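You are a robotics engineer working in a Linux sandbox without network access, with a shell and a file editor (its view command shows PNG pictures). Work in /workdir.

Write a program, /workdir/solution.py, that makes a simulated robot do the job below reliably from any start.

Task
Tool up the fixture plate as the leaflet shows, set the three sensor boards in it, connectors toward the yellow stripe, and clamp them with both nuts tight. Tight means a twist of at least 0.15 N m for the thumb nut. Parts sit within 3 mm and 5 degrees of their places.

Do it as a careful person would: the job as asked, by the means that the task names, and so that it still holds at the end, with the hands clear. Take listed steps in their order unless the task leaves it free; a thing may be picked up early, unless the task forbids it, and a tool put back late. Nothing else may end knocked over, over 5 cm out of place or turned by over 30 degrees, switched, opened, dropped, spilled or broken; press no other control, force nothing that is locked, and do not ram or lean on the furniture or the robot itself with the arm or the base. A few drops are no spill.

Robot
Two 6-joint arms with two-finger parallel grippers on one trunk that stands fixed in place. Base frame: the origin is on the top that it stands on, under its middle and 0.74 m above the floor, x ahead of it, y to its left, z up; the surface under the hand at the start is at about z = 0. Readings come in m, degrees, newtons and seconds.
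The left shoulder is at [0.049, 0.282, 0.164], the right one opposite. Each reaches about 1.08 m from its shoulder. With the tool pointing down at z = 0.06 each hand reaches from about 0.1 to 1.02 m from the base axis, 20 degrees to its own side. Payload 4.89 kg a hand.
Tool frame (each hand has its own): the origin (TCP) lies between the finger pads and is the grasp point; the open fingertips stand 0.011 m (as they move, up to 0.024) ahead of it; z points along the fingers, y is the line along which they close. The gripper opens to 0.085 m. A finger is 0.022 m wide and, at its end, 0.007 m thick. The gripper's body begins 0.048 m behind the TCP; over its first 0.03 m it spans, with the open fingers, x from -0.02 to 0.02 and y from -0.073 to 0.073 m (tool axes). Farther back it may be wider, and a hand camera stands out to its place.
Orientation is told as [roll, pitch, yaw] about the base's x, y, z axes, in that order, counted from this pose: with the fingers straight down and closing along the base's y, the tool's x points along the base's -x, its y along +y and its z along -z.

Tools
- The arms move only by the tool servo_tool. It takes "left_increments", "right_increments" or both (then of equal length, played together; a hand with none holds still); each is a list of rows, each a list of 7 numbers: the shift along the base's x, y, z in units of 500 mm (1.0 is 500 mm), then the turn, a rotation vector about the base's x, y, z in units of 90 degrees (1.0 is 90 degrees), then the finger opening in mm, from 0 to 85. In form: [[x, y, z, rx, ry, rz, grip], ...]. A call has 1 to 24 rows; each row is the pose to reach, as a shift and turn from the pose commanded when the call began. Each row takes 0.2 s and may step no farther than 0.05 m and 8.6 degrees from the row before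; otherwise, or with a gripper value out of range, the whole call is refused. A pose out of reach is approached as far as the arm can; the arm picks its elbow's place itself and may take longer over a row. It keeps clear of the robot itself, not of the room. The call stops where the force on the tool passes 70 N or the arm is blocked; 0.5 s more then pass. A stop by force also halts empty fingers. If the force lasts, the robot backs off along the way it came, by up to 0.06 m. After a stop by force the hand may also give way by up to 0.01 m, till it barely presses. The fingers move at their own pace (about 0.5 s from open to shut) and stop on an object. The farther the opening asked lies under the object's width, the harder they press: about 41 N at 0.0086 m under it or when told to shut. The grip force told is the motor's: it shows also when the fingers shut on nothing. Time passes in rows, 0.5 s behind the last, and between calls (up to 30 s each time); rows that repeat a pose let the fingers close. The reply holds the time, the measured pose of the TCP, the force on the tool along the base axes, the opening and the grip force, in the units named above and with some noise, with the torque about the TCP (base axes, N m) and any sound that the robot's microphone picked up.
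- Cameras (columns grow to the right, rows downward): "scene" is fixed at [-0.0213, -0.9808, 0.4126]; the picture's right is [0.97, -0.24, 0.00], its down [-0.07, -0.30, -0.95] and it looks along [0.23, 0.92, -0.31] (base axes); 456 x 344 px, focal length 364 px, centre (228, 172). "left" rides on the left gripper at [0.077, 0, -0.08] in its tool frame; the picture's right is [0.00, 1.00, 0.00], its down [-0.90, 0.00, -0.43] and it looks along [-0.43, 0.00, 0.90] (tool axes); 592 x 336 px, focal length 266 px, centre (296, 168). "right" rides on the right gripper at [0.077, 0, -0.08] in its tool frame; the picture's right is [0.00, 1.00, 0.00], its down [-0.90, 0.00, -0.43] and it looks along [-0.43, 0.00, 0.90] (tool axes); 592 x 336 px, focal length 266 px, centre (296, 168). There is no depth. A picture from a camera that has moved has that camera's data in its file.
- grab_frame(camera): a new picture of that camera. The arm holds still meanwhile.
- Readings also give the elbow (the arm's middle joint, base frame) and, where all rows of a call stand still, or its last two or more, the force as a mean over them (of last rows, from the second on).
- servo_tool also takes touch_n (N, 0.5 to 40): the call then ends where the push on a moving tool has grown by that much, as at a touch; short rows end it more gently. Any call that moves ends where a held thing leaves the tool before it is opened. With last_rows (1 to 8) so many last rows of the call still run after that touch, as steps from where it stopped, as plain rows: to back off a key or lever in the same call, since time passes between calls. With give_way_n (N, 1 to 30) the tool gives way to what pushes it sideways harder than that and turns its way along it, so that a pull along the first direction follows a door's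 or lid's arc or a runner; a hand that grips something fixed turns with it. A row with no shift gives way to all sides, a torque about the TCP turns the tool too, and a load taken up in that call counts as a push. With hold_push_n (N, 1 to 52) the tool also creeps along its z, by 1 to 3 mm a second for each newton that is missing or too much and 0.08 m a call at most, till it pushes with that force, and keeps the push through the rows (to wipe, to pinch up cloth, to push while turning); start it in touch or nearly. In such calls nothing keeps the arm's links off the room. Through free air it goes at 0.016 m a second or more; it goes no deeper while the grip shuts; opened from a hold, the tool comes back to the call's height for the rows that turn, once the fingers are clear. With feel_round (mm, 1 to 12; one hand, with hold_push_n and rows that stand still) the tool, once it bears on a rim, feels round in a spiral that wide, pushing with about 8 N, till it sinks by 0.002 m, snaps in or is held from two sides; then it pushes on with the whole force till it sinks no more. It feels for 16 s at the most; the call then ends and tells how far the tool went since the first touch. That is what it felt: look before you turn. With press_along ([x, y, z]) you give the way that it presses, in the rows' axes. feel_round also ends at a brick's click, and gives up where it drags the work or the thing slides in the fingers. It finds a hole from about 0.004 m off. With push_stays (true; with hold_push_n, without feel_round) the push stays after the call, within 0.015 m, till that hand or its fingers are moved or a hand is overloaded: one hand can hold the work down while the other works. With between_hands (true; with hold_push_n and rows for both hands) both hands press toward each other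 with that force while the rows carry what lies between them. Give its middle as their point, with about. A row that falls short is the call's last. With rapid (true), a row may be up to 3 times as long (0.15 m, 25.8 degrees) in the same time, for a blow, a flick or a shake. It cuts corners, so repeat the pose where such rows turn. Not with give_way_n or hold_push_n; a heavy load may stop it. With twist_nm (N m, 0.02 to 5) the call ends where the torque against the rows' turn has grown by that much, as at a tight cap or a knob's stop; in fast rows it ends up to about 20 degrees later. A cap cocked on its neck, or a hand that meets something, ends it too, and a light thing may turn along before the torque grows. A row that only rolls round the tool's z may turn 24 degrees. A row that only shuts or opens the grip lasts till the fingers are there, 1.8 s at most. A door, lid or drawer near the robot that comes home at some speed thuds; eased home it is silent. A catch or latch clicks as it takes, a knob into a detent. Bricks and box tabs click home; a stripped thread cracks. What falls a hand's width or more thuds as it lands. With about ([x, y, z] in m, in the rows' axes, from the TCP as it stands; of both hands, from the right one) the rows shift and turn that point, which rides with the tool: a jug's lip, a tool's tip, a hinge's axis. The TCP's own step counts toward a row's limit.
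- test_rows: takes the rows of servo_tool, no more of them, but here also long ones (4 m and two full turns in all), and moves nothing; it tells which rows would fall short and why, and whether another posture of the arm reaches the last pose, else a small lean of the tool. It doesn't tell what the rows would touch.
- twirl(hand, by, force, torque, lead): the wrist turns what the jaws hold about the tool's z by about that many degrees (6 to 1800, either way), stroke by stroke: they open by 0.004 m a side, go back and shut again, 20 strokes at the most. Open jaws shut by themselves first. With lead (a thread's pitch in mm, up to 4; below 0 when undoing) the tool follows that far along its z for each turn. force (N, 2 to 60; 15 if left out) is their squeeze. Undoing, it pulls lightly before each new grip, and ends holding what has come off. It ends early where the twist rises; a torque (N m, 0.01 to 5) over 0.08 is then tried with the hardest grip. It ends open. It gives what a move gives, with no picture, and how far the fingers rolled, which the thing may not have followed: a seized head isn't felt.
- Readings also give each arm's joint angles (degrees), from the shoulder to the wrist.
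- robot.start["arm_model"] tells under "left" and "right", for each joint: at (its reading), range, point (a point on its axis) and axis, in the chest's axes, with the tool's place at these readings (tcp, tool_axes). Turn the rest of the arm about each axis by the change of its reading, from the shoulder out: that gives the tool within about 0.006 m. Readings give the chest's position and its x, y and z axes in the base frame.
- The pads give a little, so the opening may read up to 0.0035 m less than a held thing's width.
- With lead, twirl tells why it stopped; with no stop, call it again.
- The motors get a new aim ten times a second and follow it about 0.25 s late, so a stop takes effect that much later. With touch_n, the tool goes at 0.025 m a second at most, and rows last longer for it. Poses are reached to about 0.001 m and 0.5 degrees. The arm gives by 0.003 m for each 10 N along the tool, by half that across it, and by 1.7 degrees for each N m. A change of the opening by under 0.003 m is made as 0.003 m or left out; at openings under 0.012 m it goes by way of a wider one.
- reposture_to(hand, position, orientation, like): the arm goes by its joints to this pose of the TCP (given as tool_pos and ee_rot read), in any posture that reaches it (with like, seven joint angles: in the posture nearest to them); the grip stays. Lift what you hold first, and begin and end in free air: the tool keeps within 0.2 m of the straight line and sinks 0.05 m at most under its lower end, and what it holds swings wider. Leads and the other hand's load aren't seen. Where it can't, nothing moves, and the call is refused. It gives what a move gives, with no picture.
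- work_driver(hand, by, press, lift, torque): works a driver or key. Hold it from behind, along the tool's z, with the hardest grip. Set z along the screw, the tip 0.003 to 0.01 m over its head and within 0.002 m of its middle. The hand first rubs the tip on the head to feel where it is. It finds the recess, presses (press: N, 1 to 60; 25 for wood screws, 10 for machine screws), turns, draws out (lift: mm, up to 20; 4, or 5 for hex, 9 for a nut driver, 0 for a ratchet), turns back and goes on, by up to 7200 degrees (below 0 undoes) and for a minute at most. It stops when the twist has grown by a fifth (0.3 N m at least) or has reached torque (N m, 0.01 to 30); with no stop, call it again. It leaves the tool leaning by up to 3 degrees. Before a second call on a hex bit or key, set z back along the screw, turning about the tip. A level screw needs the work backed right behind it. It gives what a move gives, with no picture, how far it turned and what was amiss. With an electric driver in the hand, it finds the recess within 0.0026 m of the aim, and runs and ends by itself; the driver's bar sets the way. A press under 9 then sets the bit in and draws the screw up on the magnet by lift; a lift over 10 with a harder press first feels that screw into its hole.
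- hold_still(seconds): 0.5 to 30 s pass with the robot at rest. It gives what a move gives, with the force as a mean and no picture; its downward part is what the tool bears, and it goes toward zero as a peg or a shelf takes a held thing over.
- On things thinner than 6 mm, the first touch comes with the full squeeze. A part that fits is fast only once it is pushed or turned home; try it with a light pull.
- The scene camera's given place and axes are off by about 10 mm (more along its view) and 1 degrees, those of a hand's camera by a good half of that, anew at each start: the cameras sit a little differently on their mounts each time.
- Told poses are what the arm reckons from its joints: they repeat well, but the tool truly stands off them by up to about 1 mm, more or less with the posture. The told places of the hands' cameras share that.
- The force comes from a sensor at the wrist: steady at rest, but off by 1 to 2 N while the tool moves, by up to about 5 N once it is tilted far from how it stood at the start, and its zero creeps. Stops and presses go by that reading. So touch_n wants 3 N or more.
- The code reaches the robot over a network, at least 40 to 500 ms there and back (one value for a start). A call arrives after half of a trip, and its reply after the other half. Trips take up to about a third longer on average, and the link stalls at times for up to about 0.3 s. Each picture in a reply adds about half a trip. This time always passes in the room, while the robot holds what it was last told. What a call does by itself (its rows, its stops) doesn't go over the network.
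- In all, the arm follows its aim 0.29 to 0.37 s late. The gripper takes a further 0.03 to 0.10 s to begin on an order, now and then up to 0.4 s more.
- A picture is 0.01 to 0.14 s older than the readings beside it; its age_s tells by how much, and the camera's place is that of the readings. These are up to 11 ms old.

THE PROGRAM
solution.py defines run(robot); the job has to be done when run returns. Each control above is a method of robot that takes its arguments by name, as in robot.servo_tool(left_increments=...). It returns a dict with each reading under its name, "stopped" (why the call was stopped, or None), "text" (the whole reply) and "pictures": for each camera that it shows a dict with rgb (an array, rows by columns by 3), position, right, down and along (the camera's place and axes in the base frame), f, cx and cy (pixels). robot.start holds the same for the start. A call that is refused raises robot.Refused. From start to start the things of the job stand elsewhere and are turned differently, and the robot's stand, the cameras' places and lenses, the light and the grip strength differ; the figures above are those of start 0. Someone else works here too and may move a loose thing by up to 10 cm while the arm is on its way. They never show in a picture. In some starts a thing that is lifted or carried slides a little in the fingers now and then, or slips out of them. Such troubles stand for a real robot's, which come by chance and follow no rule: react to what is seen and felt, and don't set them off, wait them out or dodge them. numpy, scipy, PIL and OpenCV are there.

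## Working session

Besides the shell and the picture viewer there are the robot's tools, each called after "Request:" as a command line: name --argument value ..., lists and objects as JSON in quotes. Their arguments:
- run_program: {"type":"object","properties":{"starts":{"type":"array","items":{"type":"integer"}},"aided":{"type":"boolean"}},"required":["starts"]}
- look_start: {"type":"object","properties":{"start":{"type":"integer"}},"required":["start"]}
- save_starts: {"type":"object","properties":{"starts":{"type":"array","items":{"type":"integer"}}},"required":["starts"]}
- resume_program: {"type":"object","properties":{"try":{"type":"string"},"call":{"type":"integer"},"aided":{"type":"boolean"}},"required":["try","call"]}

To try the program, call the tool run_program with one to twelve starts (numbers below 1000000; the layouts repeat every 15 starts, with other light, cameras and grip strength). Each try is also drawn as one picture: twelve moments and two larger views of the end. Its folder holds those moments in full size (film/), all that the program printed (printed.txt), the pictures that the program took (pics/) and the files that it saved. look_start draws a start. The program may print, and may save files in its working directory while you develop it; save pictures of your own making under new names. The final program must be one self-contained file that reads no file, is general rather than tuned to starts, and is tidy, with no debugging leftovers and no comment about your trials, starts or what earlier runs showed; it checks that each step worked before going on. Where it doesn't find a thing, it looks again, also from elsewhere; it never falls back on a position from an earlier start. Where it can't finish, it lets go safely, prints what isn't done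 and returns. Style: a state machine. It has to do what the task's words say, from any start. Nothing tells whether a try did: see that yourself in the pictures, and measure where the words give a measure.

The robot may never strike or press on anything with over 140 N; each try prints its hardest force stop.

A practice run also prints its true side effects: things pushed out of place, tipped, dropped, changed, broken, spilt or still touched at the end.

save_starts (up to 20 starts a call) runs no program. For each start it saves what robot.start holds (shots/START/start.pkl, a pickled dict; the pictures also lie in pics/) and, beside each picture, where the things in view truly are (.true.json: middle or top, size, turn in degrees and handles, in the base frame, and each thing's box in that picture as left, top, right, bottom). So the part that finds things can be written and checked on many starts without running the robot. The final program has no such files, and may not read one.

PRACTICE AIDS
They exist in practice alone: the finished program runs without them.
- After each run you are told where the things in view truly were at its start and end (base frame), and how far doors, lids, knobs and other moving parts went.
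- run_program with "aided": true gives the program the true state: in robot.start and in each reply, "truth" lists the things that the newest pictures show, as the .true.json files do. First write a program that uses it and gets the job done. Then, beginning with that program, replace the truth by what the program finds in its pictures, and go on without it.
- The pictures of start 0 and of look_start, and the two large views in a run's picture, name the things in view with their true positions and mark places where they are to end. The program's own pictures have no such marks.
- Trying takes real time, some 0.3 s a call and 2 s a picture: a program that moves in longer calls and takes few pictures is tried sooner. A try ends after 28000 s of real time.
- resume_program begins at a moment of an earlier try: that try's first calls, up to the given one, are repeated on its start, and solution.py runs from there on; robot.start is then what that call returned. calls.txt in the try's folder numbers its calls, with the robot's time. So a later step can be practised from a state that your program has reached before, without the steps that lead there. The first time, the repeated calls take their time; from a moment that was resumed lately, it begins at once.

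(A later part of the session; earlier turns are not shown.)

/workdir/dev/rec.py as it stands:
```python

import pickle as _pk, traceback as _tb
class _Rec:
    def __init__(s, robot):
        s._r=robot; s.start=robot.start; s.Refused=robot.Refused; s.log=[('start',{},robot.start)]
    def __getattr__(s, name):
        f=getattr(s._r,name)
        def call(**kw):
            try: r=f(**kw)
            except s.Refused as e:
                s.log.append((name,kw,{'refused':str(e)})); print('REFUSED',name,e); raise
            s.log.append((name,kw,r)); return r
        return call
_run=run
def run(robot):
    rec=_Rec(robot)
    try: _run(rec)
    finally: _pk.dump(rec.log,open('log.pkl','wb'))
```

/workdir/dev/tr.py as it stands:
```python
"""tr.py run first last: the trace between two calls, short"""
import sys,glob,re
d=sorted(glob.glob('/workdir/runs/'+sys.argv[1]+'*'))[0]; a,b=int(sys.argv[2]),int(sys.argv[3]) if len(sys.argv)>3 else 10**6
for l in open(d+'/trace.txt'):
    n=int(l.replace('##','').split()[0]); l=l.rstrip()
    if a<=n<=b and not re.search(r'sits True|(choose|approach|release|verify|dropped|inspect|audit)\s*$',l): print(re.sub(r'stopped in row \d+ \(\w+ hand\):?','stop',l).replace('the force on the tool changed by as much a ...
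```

```bash
cd /workdir; for s in 4 5 6 7 8 9; do echo "== $s"; grep -E "DROP|truth|dead end|^## " runs/037_start$s/trace.txt | grep -v -E "is in its seat|slipped|set down to be" | sed -E 's/\(([-0-9. ]+)\|[^)]*\)//; s/ +/ /g; s/examine [0-9.]+s //' | tr '\n' ';' | cut -c1-1500; echo; done
```

```text
== 4
95 DROP pin in plate [ 0. -82. 49.];131 truth e[1. 0. 0.] t90;162 truth e[ 0. -0. -0.] t0;218 DROP block in plate [-57. 104. 66.];254 truth e[-0. 1. 0.] t90;278 DROP block in plate [115. 448. 70.];321 truth e[-0. 0. -0.] t0;425 truth e[ 0. -0. -0.] t0;479 DROP board in plate [19. 0. 95.];511 truth e[0. 0. 0.] t5;535 truth e[-1. -0. 0.] t0;596 DROP sleeve in plate [ 72. -233. 92.];632 truth e[ 1. -0. -1.] t0;687 DROP nut in plate [ 51. -143. 98.];723 truth e[ 0. -0. -0.] t0;## 790 The job is done.;

== 5
157 DROP block in plate [ 80. 230. 57.];188 truth e[-1. -1. -1.] t0;## 192 A block does not show under the hand.;221 truth e[-1. -1. -1.] t0;271 DROP block in plate [173. 347. 72.];311 truth e[-1. -0. -1.] t0;373 truth e[ 0. -0. -0.] t0;398 DROP board in plate [114. 210. 76.];435 truth e[ 0. -1. 0.] t0;466 DROP board in plate [-125. 414. 91.];505 truth e[-1. -1. -0.] t0;531 DROP board in plate [ 19. -82. 66.];564 truth e[-0. -0. -1.] t0;## 581 A sleeve was not gripped.;600 truth e[-0. -1. -1.] t0;608 DROP sleeve in plate [ -84. -166. 92.];646 truth e[-0. -1. -1.] t180;695 truth e[-0. -0. -1.] t0;731 DROP bar in plate [ -0. -34. 92.];765 dead end;780 truth e[ 2. -1. 5.] t40;## 785 A bar was not gripped.;805 truth e[ 2. -2. 6.] t33;858 truth e[-0. -1. -0.] t180;911 truth e[ 0. -0. -0.] t0;941 DROP nut in plate [ 18. -468. 97.];973 truth e[-1. 0. -0.] t0;1005 DROP nut in plate [ 124. -179. 97.];1038 truth e[-1. -0. -0.] t0;## 1082 A nut is not tight.;1097 truth e[-0. -1.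 -2.] t0;## 1115 The job is done.;

== 6
109 DROP pin in plate [ -17. -219. 99.];145 truth e[ 1. -0. -0.] t90;205 truth e[-0. 0. -0.] t0;213 DROP pin in plate [-0. 82. 65.];250 truth e[-1. -0. -0.] t90;281 truth e[-0. 0. -0.] t90;312 truth e[-0. -0. -0.] t0;386 truth e[-1. 1. -1.] t0;410 DROP block in plate [ 4. 180. 88.];448 truth e[ 0. -0. -1.] t0;548 DROP board in plate [132. 425. 90.];592 truth e[ 1. -1. 0.] t0;637 truth e[ 0. -0. 0.] t0;660 DROP sleeve in plate [ 12. -143. 95.];692 truth e[ 0. -0. 0.] t90;719 truth e[ 0. -0. -1.] t0;770 truth e[-0. 0. -1.] t180;778 DROP sleeve in plate [ -0. 137. 81.];815 truth e[ 0. 0. -1.] t180;878 truth no truth;906 DROP nut in plate [ 39. -299. 96.];952 truth e[ 0. -0. -0.] t0;989 DROP nut in plate [ 114. -351. 96.];1024 truth e[ 1. -1. -0.] t0;## 1068 The job is done.;

== 7
97 DROP pin in plate [-142. -154. 68.];132 truth e[ 0. -0. 0.] t90;175 truth e[-0. -0. -0.] t0;182 DROP pin in plate [-94. -45. 68.];218 truth e[ 0. 0. -0.] t0;261 truth e[ 0. -0. -1.] t0;443 DROP sleeve in plate [ -0. -137. 96.];479 dead end;554 truth e[ 1. -0. -0.] t90;609 truth e[ 0. 0. -1.] t180;616 DROP sleeve in plate [ 21. 188. 95.];649 truth e[1. 0. 0.] t90;677 truth e[ 0. 0. -1.] t180;709 DROP bar in plate [ 106. -120. 106.];738 truth e[ 1. -1. -2.] t15;769 truth e[ 1. 1. -1.] t0;794 DROP nut in plate [ 0. -137. 85.];826 truth e[ 0. -0. -1.] t0;## 868 The job is done.;

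== 8
96 DROP pin in plate [ -0. -82. 49.];132 truth e[-0. 0. -0.] t90;## 143 A pin was not gripped.;162 dead end;191 truth e[-1. -0. 0.] t96;228 truth e[ 0. -0. -1.] t0;287 truth e[-1. -0. -0.] t0;323 DROP block in plate [-48. 82. 47.];354 truth e[-5. 0. -2.] t24;378 truth e[-0. -1. -1.] t0;403 DROP block in plate [48. -0. 47.];435 truth e[-1. -0. -1.] t10;472 DROP block in plate [ 48. -82. 47.];505 truth e[-1. 0. -1.] t0;530 truth e[-1. -0. -0.] t0;575 DROP board in plate [19. 0. 80.];611 truth e[ 0. -0. -0.] t19;654 truth e[0. 0. 0.] t0;693 truth e[0. 0. 0.] t0;702 DROP board in plate [ 19. -82. 66.];738 truth e[ 0. -1. -1.] t5;762 DROP sleeve in plate [ -27. -134. 95.];802 truth e[-0. -0. -1.] t0;831 DROP sleeve in plate [ 100. -361. 92.];866 truth e[-0. 1. -1.] t0;899 DROP bar in plate [ 120. -114. 107.];933 truth e[-1. 0. -0.] t0;## 1016 The job is done.;

== 9
99 DROP pin in plate [ 0. -82. 49.];135 truth e[ 0. -0. 0.] t90;165 truth e[-0. -0. -0.] t0;214 DROP block in plate [146. 55. 56.];255 truth e[ 0. 0. -0.] t0;395 DROP board in plate [23. 65. 93.];431 truth e[-0. 1. -1.] t14;473 truth e[-0. 1. 0.] t0;496 DROP sleeve in plate [ -0. -137. 81.];527 truth e[ 0. -0. -1.] t0;536 DROP sleeve in plate [ -97. -174. 92.];564 truth e[-0. 0. -1.] t0;613 DROP nut in plate [ 5. -149. 99.];644 truth e[ 0. 0. -0.] t0;683 DROP nut in plate [22. 78. 98.];720 truth e[-0. 0. -1.] t50;751 truth e[ 0. 0. -0.] t0;## 789 The job is done.;
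```

```bash
cd /workdir; python3 dev/tr.py 037_start5 1038 1120 | grep -v sightings | cut -c1-220; echo; python3 dev/tr.py 037_start5 575 584 | cut -c1-200; echo; python3 dev/tr.py 037_start8 130 146 | cut -c1-200; grep -h "stopped .* above" runs/037*/trace.txt; grep -h -c feel runs/037*/trace.txt
```

```text
1038     measure_loose 5 views sup 0.71 n 153 [0.0 -0.1 -0.1|-0.0 0.0 -0.0]
1038 examine 5.5s nut(422.0 -378.3 -0.2|y-38.9 t0.0)
1038       truth e[-1. -0. -0.] t0
1041 audit 1.4s
1041 choose  nut (422.0 -378.3 -0.2|y-38.9 t0.0) right w25 o35 lean0 c0+19 -> SEAT (304.5 -3.5 73.0|y15.0 t0.0)
1043     measure_loose 1 views sup 0.89 n 40 [-0.5 0.2 -0.0|-0.0 0.0 0.0]
1045     lower [0.3 -0.2 0.1|-0.1 -0.1 0.1] [ 0.4 -0.8  1.4]
1046 grasp  gap 25.2 F [-0.1 -0.7  1.7]
1049 carry  gap 25.2 F [-0.4 -0.2  0.9]
1050     measure_held sup 0.90 n 23 [0.4 -0.0 0.0|-0.0 -0.2 -0.0]
1050     plate_offset sup 0.98 n 54 [0.3 -0.4 0.0|0.0 0.0 0.2]
1052     lower [-0.3 0.1 -0.8|0.1 -0.1 -0.1] [-0.2 -1.1  1.9] stop
1057     thread True [(0.1186, 0.2), (0.1125, 1.2), (0.1122, 4.5), (0.1122, -8.6), (0.1122, -2.2)]
1057 insert  gap 25.2 F [ 0.  -0.7 -2.2]
1060 screw_down  gap 38.4 F [-0.2 -0.7  0.4] the twist at the wrist rose to the torque asked for
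## 1062 A nut is in its seat.
1064 audit 1.1s
1066     lower [0.4 -0.1 0.5|-0.0 0.2 0.2] [-0.2 -0.6  1.5]
1074     lower [0.2 0.3 0.1|-0.1 -0.0 0.0] [-0.1 -0.3  0.9]
## 1082 A nut is not tight.
1082 retighten
## 1097 A nut is in its seat.
1097 examine 5.7s nut(304.6 -3.6 71.3|y158.7 t0.3)
1097       truth e[-0. -1. -2.] t0
1099     lower [0.5 -0.4 -0.0|0.0 0.2 -0.2] [ 0.  -0.6  0.8]
1107     lower [0.1 0.6 -0.6|0.1 -0.2 0.3] [ 0.3 -1.3  1.2]
1111 retighten
## 1115 The job is done.
1115 finish

578     measure_loose 1 views sup 0.88 n 49 [0.0 0.5 0.0|-0.0 -0.0 -0.0]
581     lower [0.4 -0.9 44.6|0.1 0.1 0.2] [0.1 0.1 0.6] left hand out of reach, approa
## 581 A sleeve was not gripped.
583 grasp  gap 28.1 F [-0.1 -0.2 -0.4]

132     sightings 5 views 19/0.53 (313.6 -240.3 46.7|y113.2 t84.3) | 7/0.32 (320.6 -255.4 63.1|y89.9 t176.2) | 6/0.36 (320.5 -255.1 42.0|y-164.2 t0.0) | 3/0.24 (323.3 -262.5 51.1|y-74.9 t100.7)
132     measure_loose 5 views sup 0.00 n 0 NONE
132 examine 5.0s pin(313.3 -240.0 49.0|y112.7 t90.0)
132       truth e[-0.  0. -0.] t90
132 choose  pin (313.3 -240.0 49.0|y112.7 t90.0) right w14 o22 lean59 c193+8 -> ASIDE (420.0 50.0 0.0|y165.0 t0.0)
140     measure_loose 1 views sup 0.00 n 0 NONE
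142     lower [0.1 -0.1 -0.3|0.1 0.0 0.1] [ 1.2 -0.4 -1.4]
## 143 A pin was not gripped.
145 grasp  gap 22.0 F [ 0.5  0.  -1.7]
1
0
0
1
0
0
```

View /workdir/runs/037_start5/film.png

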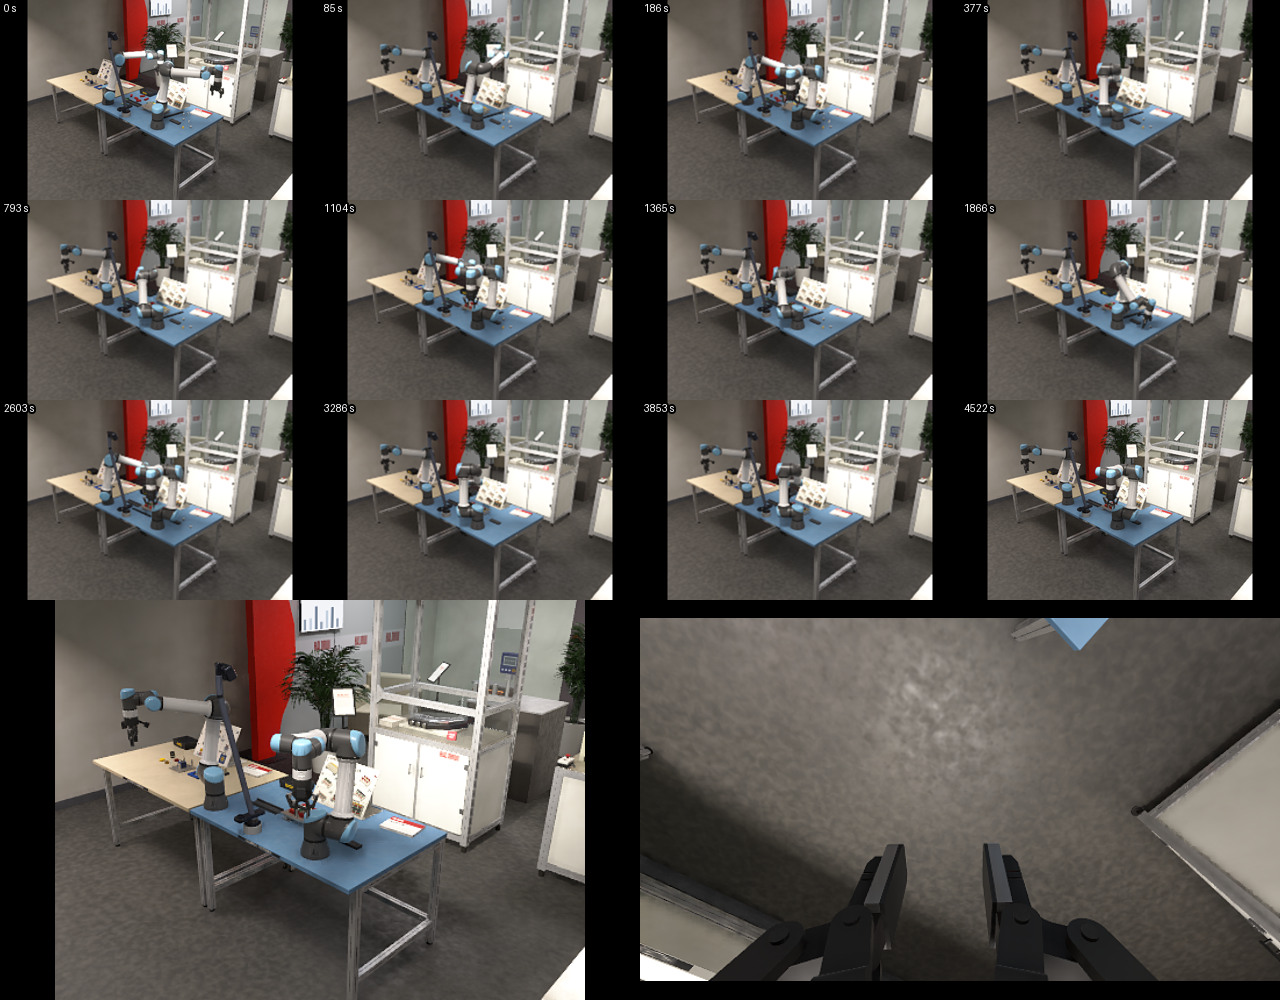

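```bash
cd /workdir; ls; wc -l src/*; cat dev/build.sh
```

```text
__pycache__
data
dev
pics
runs
shots
solution.py
src
start0
   120 src/a_head.py
    96 src/b_kin.py
   297 src/c_shapes.py
   281 src/d_view.py
   119 src/e_arm.py
   125 src/f_terrain.py
   130 src/g_route.py
   136 src/h_find.py
   236 src/i_world.py
   227 src/j_plan.py
   171 src/k_locate.py
    85 src/l_see.py
   483 src/z_main.py
  2506 total
#!/bin/bash
# build.sh [extra dev files...] | build.sh final
cd /workdir
if [ "$1" = final ]; then cat src/[a-z]_*.py > solution.py
else cat src/[a-z]_*.py dev/hooks.py "$@" dev/rec.py > solution.py; fi
python3 -m py_compile solution.py && wc -l solution.py; python3 -m pyflakes solution.py 2>/dev/null | head
```

```bash
cd /workdir; cat src/z_main*
```

```text
# --------------------------------------------------------------------------------------
# The job
# --------------------------------------------------------------------------------------

# Where the camera goes to survey the table: x, y toward the arm's own side, z, yaw and pitch.
SURVEY = ((0.20, 0.80, 0.48, 60, 25), (0.52, 0.58, 0.50, 0, 25), (0.61, 0.33, 0.45, 0, 22), (0.71, 0.08, 0.50, 130, 10),
          (0.50, 0.00, 0.50, 0, 25), (0.50, 0.28, 0.48, 0, 25), (0.28, 0.00, 0.46, 0, 25), (0.22, -0.10, 0.44, 0, 40),
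          (0.28, 0.28, 0.48, 0, 25), (0.33, 0.60, 0.48, 0, 25))
# From where it views the plate to find its own place on the hand: reach, yaw and pitch.
CALIBRATION = ((0.30, 0, 20), (0.24, 0, -5), (0.26, -80, 0), (0.26, -150, 15), (0.26, -80, 25), (0.26, 70, 10),
               (0.33, -40, 10), (0.33, 30, 25))
TALLEST_LOOSE_PART = 0.025
MOST_SETBACKS, MOST_SEARCHES, MOST_LEADS, MOST_INSERTIONS = 16, 7, 3, 4
NUT_PITCH_MM, NUT_TORQUE = 1.0, 0.3


class Job:
    """The state machine: each state is a method that returns the next state, or None at the end."""

    def __init__(self, robot):
        self.robot = robot
        self.arms = [Arm(robot, "left"), Arm(robot, "right")]
        self.arms[0].other, self.arms[1].other = self.arms[1], self.arms[0]
        self.world, self.views = None, []
        self.part, self.pick, self.goal, self.held = None, None, None, None
        self.refused, self.setbacks, self.audited = [], 0, True
        self.lost, self.searches, self.leads, self.dead_ends = [], 0, [], []

    def run(self):
        state = self.survey
        while state is not None:
            try:
                state = state()
            except (self.robot.Refused, np.linalg.LinAlgError) as error:
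                self.setback(f"{state.__name__} failed: {error}")
                state = None if state == self.finish else self.finish if self.setbacks > 2 * MOST_SETBACKS else self.recover

    # ---- helpers -----------------------------------------------------------------------

    def setback(self, reason):
        self.setbacks += 1
        print(reason)

    def relief(self, *without):
        if self.world is None:
            return Relief(np.full(GRID_SIZE, Terrain.TALLEST, np.float32))
        return self.world.relief(*without, lowest=TALLEST_LOOSE_PART)

    def rest(self, arm):
        return distance(arm.aim, arm.rest) < 0.01 or travel(arm, arm.rest, self.relief())

    def go(self, arm, goal, opening=WIDE):
        """Takes an empty hand to a pose, with the other arm out of its way."""
        if room_for(arm, [goal], self.relief(), other_at_rest=True)[0] < LEAST_ROOM or not self.rest(arm.other):
            return False
        self.arm, arm.opening = arm, opening
        return travel(arm, goal, self.relief())

    def tour(self, shift):
        views = []
        for arm in self.arms:
            for x, y, z, yaw, pitch in SURVEY:
                if self.go(arm, arm.viewing((x - shift, (y + shift) * arm.sign, z), 0.0, yaw * arm.sign, pitch)):
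                    views.append(arm.look())
        return views

    def look_around(self, point, reach, count, yaw=0.0, pitch=5.0):
        """Views of a point from several sides; where there are too few, also from farther off and aslant."""
        views, ways = [], ((0.0, pitch), (0.1, pitch), (0.08, -20.0), (0.12, 55.0))
        for (back, lean), arm, more in itertools.product(ways, (self.arm, self.arm.other), (0, 180, 90, -90, 45, -135, -45, 135)):
            if len(views) < (min(count, 3) if back else count) and self.go(arm, arm.viewing(point, reach + back, yaw + more, lean)):
                views.append(arm.look())
        return views

    def confirmed(self, part, view):
        """Whether that view, or else a closer one from another side, shows the part in its seat."""
        return (sits(self.world, part, part.frame, view)
                or any(sits(self.world, part, part.frame, closer) for closer in self.look_around(part.middle, 0.17, 2, 90.0)))

    def holding(self):
        return self.held is not None and self.arm.spans(self.pick.grip.width)

    def take_hold(self, pick):
        """Shuts a hand on the part; returns whether it has it. The part can swing a little in the fingers."""
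        arm, skin = pick.arm, pick.part.shape.skin(0.008)
        arm.grip(0.0)
        if not arm.spans(pick.grip.width):
            return False
        self.arm, self.pick, self.held = arm, pick, inverse(pick.grip.tool)
        arm.load = np.vstack([apply(swing(arm.gap, degrees) @ self.held, skin) for degrees in (-5, 5)])
        return True

    def lower(self, target, force, stride=0.0025, beyond=0.0):
        """Moves the hand down to a pose, or that far beyond it, but no farther than until it presses on something.

        Returns how far above the pose it ends. An early stop is tried again, as it may be a false one.
        """
        for _ in range(2):
            self.arm.move(raised(target, -beyond), stride, touch_n=force)
            if self.arm.tool[2, 3] - target[2, 3] < 0.002:
                break
        return self.arm.tool[2, 3] - target[2, 3]

    def is_in(self, target):
        """Whether the held part has gone into its seat, where the hand would be at target; a nut, onto its thread."""
        if not self.holding():
            return False
        if self.part.kind == "nut":
            return self.thread_takes()
        height = self.arm.tool[2, 3] - target[2, 3]
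        return -0.004 < height < 0.002 or (height < self.goal.seat.entry and sits(self.world, self.part, self.goal.frame, self.arm.look()))

    def thread_takes(self):
        """Turns the nut a little way onto its stud; returns whether it then holds against a light pull."""
        arm = self.arm
        arm.move(raised(arm.aim, 0.006), 0.003)
        arm.move(raised(arm.aim, -0.012), 0.002, touch_n=6.0)
        start, height, turned = arm.aim, arm.tool[2, 3], arm.aim @ turn("z", 112)
        arm.follow([raised(start, -0.15 * MM * k) @ turn("z", 14 * k) for k in range(1, 9)])
        arm.follow([raised(turned, 0.0035)] * 4)
        taken = self.holding() and arm.tool[2, 3] < height + 0.0015
        arm.move(turned if taken else raised(start, 0.002))
        return taken

    def twirl(self):
        """Turns the nut under the hand until it is tight; returns whether it got so."""
        for _ in range(6):
            self.arm.note(self.robot.twirl(hand=self.arm.side, by=1800, force=15, torque=NUT_TORQUE, lead=NUT_PITCH_MM))
            if self.arm.stopped:
                return "twist" in self.arm.stopped
        return False

    def let_go(self, opening):
        self.held = None
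        self.arm.withdraw(opening, HOVER)

    def lose(self, part):
        """Takes a part off the list of known things, to be searched for."""
        if part.seat is not None:
            part.seat.part, part.seat.tight, part.seat = None, False, None
        self.world.parts.remove(part)
        self.lost.append(part)
        return self.choose

    def book(self, part, seat):
        """Notes that a part is in a seat."""
        part.seat, seat.part = seat, part
        print(f"A {part.kind} is in its seat.")

    def missing(self):
        counts = collections.Counter(seat.kind for seat in self.world.open_seats())
        return counts - collections.Counter(part.kind for part in self.world.loose())

    # ---- states: getting to know the table -----------------------------------------------

    def survey(self):
        self.views += self.tour(0.04 * self.setbacks)
        plate = find_plate(self.views)
        if plate is None:
            self.setback("The fixture plate was not seen.")
            return self.survey if self.setbacks < 3 else self.finish
        self.world = World(plate, self.arms)
        self.world.learn(self.views)
        return self.calibrate

    def calibrate(self):
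        for arm in (self.arm, self.arm.other):
            if arm.plate is None:
                goals = [arm.viewing(self.world.plate[:3, 3], reach + 0.03 * self.setbacks, yaw * arm.sign, pitch)
                         for reach, yaw, pitch in CALIBRATION]
                views = list(itertools.islice((arm.look() for goal in goals if self.go(arm, goal)), 6))
                arm.plate = calibrate(arm, views, self.world.plate)
                self.views += views
        if all(arm.plate is not None for arm in self.arms):
            return self.take_stock
        self.setback("A camera's place on its hand could not be measured.")
        return self.calibrate if self.setbacks < 3 else self.finish

    def take_stock(self):
        first, second = (arm.plate for arm in self.arms)
        self.world = world = World(levelled(nudged(first, difference(second, first) / 2), PLATE_TOP), self.arms)
        world.first_views, self.setbacks = self.views, 0
        for view in self.views:
            view.forget()
        world.learn(self.views)
        for kind, frame in find_parts(self.views, self.missing(), world.plate, [], world.table()):
            if self.missing()[kind]:
                world.parts.append(Part(kind, frame))
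        world.learn()
        return self.choose

    def inspect(self):
        """Measures a part, and the room around it, from several sides."""
        part = self.part
        count, pitch = (2, 25.0) if part.kind == "bar" else (3, 0.0)
        views = self.look_around(part.middle, 0.24, count, yaw_of(part.frame), pitch)
        frame = measure_loose(self.world, part, views) if views else part.frame
        if frame is None:
            self.setback(f"A {part.kind} is not where it was.")
            return self.lose(part)
        part.frame, part.inspected = frame, True
        self.world.learn(views)
        return self.choose

    def search(self):
        """Looks for a missing part: in turn where it was last seen, all over the table, and closely about the plate."""
        world, kind = self.world, self.lost[0].kind if self.lost else self.world.open_seats()[0].kind
        rounds, stage = divmod(self.searches if self.lost else 3 * self.searches + 1, 3)
        if self.searches >= MOST_SEARCHES:
            print(f"A {kind} was not found.")
            return self.finish
        self.searches += 1
        if stage == 0:
            area = around(self.lost[0].middle, 0.24)
            views = self.look_around(self.lost[0].middle, 0.38 if kind == "bar" else 0.30, 4, 40.0 * rounds, 15.0)
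        elif stage == 1:
            area, views = world.whole_table(), self.tour(0.02 * (rounds % 3))
        else:
            area = footprint([(PLATE, world.plate)], 0.08)
            views = [view for y in (-0.09, 0.09) for view in self.look_around(apply(world.plate, (0, y, 0)), 0.24, 4, 40.0 * rounds, 35.0)]
        locator = Locator(world, kind, views)
        leads = [(found.evidence + locator.bonus(found.frame), Part(kind, found.frame)) for found in locator.sightings(area, 8)]
        if stage == 1:
            leads += [(locator.refined(frame, spread(MM, 1.0)).evidence + locator.BARE, Part(kind, frame))
                      for _, frame in find_parts(views, {kind: 1}, world.plate, world.things()[1:], world.table())]
        leads.sort(key=lambda lead: -lead[0] / (1 + 2 * sum(np.linalg.norm(lead[1].middle - point) < 0.02 for point in self.dead_ends)))
        self.leads = [part for _, part in leads[:MOST_LEADS + stage % 2]]
        return self.choose

    def examine(self):
        """Looks closely at a place where the missing part may lie, to learn whether and how it does."""
        world, part = self.world, self.leads.pop(0)
        reach, yaw = 0.30 if part.kind == "bar" else 0.20, 40.0 * len(self.dead_ends)
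        views = self.look_around(part.middle, reach, 3, yaw, 28.0) + self.look_around(part.middle, reach, 2, yaw + 90.0, 0.0)
        located = Locator(world, part.kind, views).pose_near(part.middle) if views else None
        part.frame = part.frame if located is None else located
        seat = None if located is None else world.seat_at(part.kind, located)
        measured = measure_loose(world, part, views) if views and seat is None else None
        if located is None and (measured is None or world.knows(part.kind, measured)):
            self.dead_ends.append(part.middle)
            return self.choose
        part.frame, part.inspected = located if measured is None else measured, True
        world.parts.append(part)
        world.learn(views)
        if seat is not None:
            self.book(part, seat)
        self.lost, self.searches, self.leads, self.dead_ends = self.lost[1:], 0, [], []
        return self.choose

    # ---- states: moving a part -----------------------------------------------------------

    def choose(self):
        """Finds what is lost, clears the plate of strays, checks the work so far, and else takes the leaflet's next step."""
        world = self.world
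        strays = [part for part in world.loose() if part.on_plate]
        if self.setbacks > MOST_SETBACKS:
            return self.finish
        if self.leads:
            return self.examine
        if self.lost:
            return self.search
        if not strays and not self.audited:
            return self.audit
        if not world.open_seats():
            return self.retighten
        parts = strays or world.loose(world.open_seats()[0].kind)
        return self.plan(parts) if parts else self.search

    def plan(self, parts):
        """Settles which of the parts to move, how and where to; returns the state that begins it."""
        world, arms = self.world, (self.arm, self.arm.other)
        unseen = [part for part in parts if not part.inspected]
        in_the_way = [] if unseen else world.neighbours(parts)
        for method, movable in ((Planner.to_seat, parts), (Planner.aside, parts), (Planner.aside, in_the_way)):
            plans = [plan for part in movable if (plan := method(Planner(world, part, self.refused), arms))]
            if plans:
                _, self.pick, self.goal = min(plans, key=lambda plan: plan[0])
                self.arm, self.part = self.pick.arm, self.pick.part
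                doubtful = self.part.kind == "bar" or (self.part.kind == "board" and self.part.frame[2, 3] > 0.005)
                return self.inspect if doubtful and not self.part.inspected else self.approach
        if unseen:
            self.part = unseen[0]
            return self.inspect
        self.setback(f"No way was found to take the next {parts[0].kind}.")
        again, self.refused = world.venture(parts) or bool(self.refused), []
        return self.choose if again else self.finish

    def approach(self):
        pick, part = self.pick, self.part
        tool = pick.frame @ pick.grip.tool
        if not self.go(pick.arm, backed(tool, HOVER), pick.opening):
            self.refused.append((pick.arm, tool))
            self.setback(f"The {pick.arm.side} hand did not get to a {part.kind}.")
            return self.choose
        views = [self.arm.look()]
        frame = measure_loose(self.world, part, views)
        if frame is None and part.inspected and Locator(self.world, part.kind, views, (part,)).still_at(part.frame):
            return self.grasp
        if frame is None:
            self.setback(f"A {part.kind} does not show under the hand.")
            return self.lose(part)
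        shift, part.frame = frame @ inverse(part.frame), frame
        self.pick = pick._replace(frame=shift @ pick.frame)
        if part.kind == "bar" and (distance(shift @ tool, tool) > 0.002 or angle_between(shift @ tool, tool) > 1.0):
            self.setback("The bar has been moved.")
            return self.inspect
        return self.grasp if distance(shift @ tool, tool) < 0.004 and angle_between(shift @ tool, tool) < 5.0 else self.choose

    def grasp(self):
        arm, pick, part = self.arm, self.pick, self.part
        tool = pick.frame @ pick.grip.tool
        arm.move(backed(tool, 0.6 * HOVER), 0.01)
        if self.lower(tool, 7.0, 0.004) < 0.003 and self.take_hold(pick):
            return self.carry
        self.setback(f"A {part.kind} was not gripped.")
        self.refused.append((arm, tool))
        self.let_go(pick.opening)
        self.leads = [part]
        return self.lose(part)

    def carry(self):
        arm, pick, part, start = self.arm, self.pick, self.part, self.arm.aim
        if pick.way_out.any():
            arm.move(pose(pick.way_out + MM * UP) @ arm.aim, 0.004)
        arm.move(pose(0.015 * part.up) @ arm.aim, 0.008)
        planner = Planner(self.world, part, self.refused)
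        aside = functools.partial(planner.places_aside, upward=Part(part.kind, self.goal.frame).upward)
        goals_for, then = ((planner.seats, self.insert) if self.goal.seat else
                           (planner.meetings, self.hand_over) if self.goal.partner else (aside, self.set_down))
        for self.goal in itertools.chain([self.goal], itertools.islice(goals_for(arm, pick.grip, start), 6)):
            tool = self.goal.frame @ pick.grip.tool
            hover = raised(tool, 0.012 + 0.1 * part.shape.radius + (self.goal.seat.entry if self.goal.seat else 0.0))
            if self.holding() and travel(arm, hover, self.relief(part)) and self.holding():
                return then
            if not self.holding():
                return self.dropped
            self.refused.append((arm, tool))
        self.setback(f"No way was found to carry a {part.kind}.")
        return self.put_aside

    def insert(self):
        """Aims by sight and lowers the part; where it stands up on a rim, feels round for the way in."""
        arm, part, seat, on_rim = self.arm, self.part, self.goal.seat, False
        for _ in range(MOST_INSERTIONS):
            view = arm.look()
            self.held = measure_held(part, self.held, view, height_known=on_rim)
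            others = self.world.things(part) + [(part.shape, view.tool @ self.held)]
            target = plate_offset(self.world, view, others) @ self.goal.frame @ inverse(self.held)
            arm.move(raised(target, seat.entry + 0.005), 0.005)
            self.lower(raised(target, seat.entry * (part.kind == "nut")), 5.0 if part.kind == "board" else 8.0, beyond=0.007)
            done = self.is_in(target)
            if self.holding() and not done:
                arm.follow([arm.aim] * 2, hold_push_n=9.0, feel_round=4.0)
                done = self.is_in(target)
            if not self.holding():
                return self.dropped
            if done:
                return self.screw_down if part.kind == "nut" else self.release
            height = arm.tool[2, 3] - target[2, 3]
            print(f"A {part.kind} stopped {height / MM:.1f} mm above its seat.")
            on_rim = height > seat.entry - 0.003 and part.kind != "nut"
            arm.move(raised(arm.aim, 0.014 + max(0.0, seat.entry - height)), 0.004)
            self.held = pose((0.0, 0.0, on_rim * (height - seat.entry))) @ self.held
        self.setback(f"A {part.kind} did not go into its seat.")
        return self.put_aside

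    def screw_down(self):
        seated = self.goal.frame @ inverse(self.held)
        self.goal.seat.tight = self.twirl() and self.arm.tool[2, 3] < seated[2, 3] + 0.003
        return self.release

    def release(self):
        self.let_go(self.goal.opening)
        return self.verify

    def verify(self):
        part, seat = self.part, self.goal.seat
        part.frame = self.goal.frame
        if not (seat.tight or self.confirmed(part, self.arm.look())):
            self.setback(f"A {part.kind} is not in its seat.")
            return self.lose(part)
        self.book(part, seat)
        self.setbacks, self.refused, self.audited = 0, [], bool(self.world.open_seats(part.kind))
        return self.choose

    def audit(self):
        """Checks that every seated part that can be seen is still in its seat."""
        world, self.audited = self.world, True
        for view in self.look_around(world.plate[:3, 3], 0.23, 1, yaw_of(world.plate), 20.0):
            for part in [seat.part for seat in reversed(world.seats) if seat.part is not None]:
                in_sight = view.shows(apply(part.frame, part.shape.skin(0.005)), world.things(part)[1:]).mean() > 0.45
                if in_sight and not self.confirmed(part, view):
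                    self.setback(f"A {part.kind} has left its seat.")
                    self.lose(part)
        return self.choose

    def hand_over(self):
        """Passes the held part to the other hand, with a grip that lets that one set it down upright."""
        giver, taker, grip, frame = self.arm, self.arm.other, self.goal.partner, self.arm.aim @ self.held
        openings = {giver: self.pick.grip.width + 2 * PLAY, taker: grip.width + 2 * PLAY}
        taker.opening = openings[taker]
        met = travel(taker, backed(frame @ grip.tool, STAND_OFF), self.relief(self.part))
        if met and taker.move(backed(frame @ grip.tool, 0.025), 0.012):
            taker.move(frame @ grip.tool, 0.004, touch_n=7.0)
        giver.grip(0.0)
        if not (met and self.holding() and self.take_hold(Pick(taker, self.part, frame, grip, taker.opening, None, 0.0))):
            self.setback(f"A {self.part.kind} was not handed over.")
        if met:
            self.arm.other.withdraw(openings[self.arm.other], STAND_OFF)
        self.rest(self.arm.other)
        return self.put_aside

    def put_aside(self):
        """Takes the held part to the bare table, upright if the grip allows it."""
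        arm, part, grip = self.arm, self.part, self.pick.grip
        planner = Planner(self.world, part, self.refused)
        stances = [upward for upward in STANCES[part.kind] if lean_of(stance(part.kind, upward) @ grip.tool) < MOST_LEAN]
        goals = (goal for upward in stances for goal in itertools.islice(planner.places_aside(arm, grip, arm.tool, upward), 10))
        for self.goal in goals:
            if not self.holding():
                break
            if travel(arm, raised(self.goal.frame @ grip.tool, 0.012 + 0.1 * part.shape.radius), self.relief(part)):
                return self.set_down
        if not self.holding():
            return self.dropped
        self.goal = Goal(raised(arm.tool @ self.held, -apply(arm.tool, arm.load)[:, 2].min()), None, self.pick.opening, 0.0)
        return self.set_down

    def set_down(self):
        """Puts the held part on the table, to be looked at afresh."""
        self.setback(f"A {self.part.kind} is set down to be taken again.")
        self.lower(self.goal.frame @ self.pick.grip.tool, 4.0, 0.002, 0.004)
        self.let_go(self.goal.opening)
        self.part.frame, self.leads = self.goal.frame, [self.part]
        return self.lose(self.part)

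    def dropped(self):
        self.setback(f"A {self.part.kind} slipped out of the fingers.")
        self.part.frame = levelled(self.arm.tool @ self.held, 0.01)
        self.let_go(self.pick.opening)
        self.audited = not any(seat.part for seat in self.world.seats)
        return self.lose(self.part)

    def recover(self):
        """Begins afresh after a call that failed."""
        if self.world is None or not self.world.first_views:
            return self.finish
        return self.choose if self.held is None else self.put_aside

    # ---- states: the end -----------------------------------------------------------------

    def retighten(self):
        """The second nut may have drawn the bar away from the first, so both are tried again."""
        grip = seating_grips("nut")[0]
        for seat in self.world.seats[-2:]:
            part, planner = seat.part, Planner(self.world, seat.part, self.refused)
            ways = ((arm, goal) for arm in (self.arm, self.arm.other) for goal in itertools.islice(planner.seats(arm, grip, arm.aim), 3))
            for arm, goal in ways:
                tool = raised(goal.frame, part.frame[2, 3] - goal.frame[2, 3]) @ grip.tool
                if self.go(arm, raised(tool, HOVER), goal.opening):
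                    seat.tight = self.lower(tool, 7.0, 0.004) < 0.003 and self.twirl()
                    self.let_go(goal.opening)
                    break
            if not seat.tight:
                self.setback("A nut is not tight.")
                self.leads = [part]
                return self.lose(part)
        return self.finish

    def finish(self):
        for arm in (self.arm, self.arm.other):
            self.rest(arm)
        seats = leaflet_steps() if self.world is None else self.world.seats
        undone = collections.Counter(f"{seat.kind} not set" if seat.part is None else "nut not tight"
                                     for seat in seats if seat.part is None or (seat.kind == "nut" and not seat.tight))
        print("Not done: " + ", ".join(f"{count} x {what}" for what, count in undone.items()) if undone else "The job is done.")


def run(robot):
    Job(robot).run()
```

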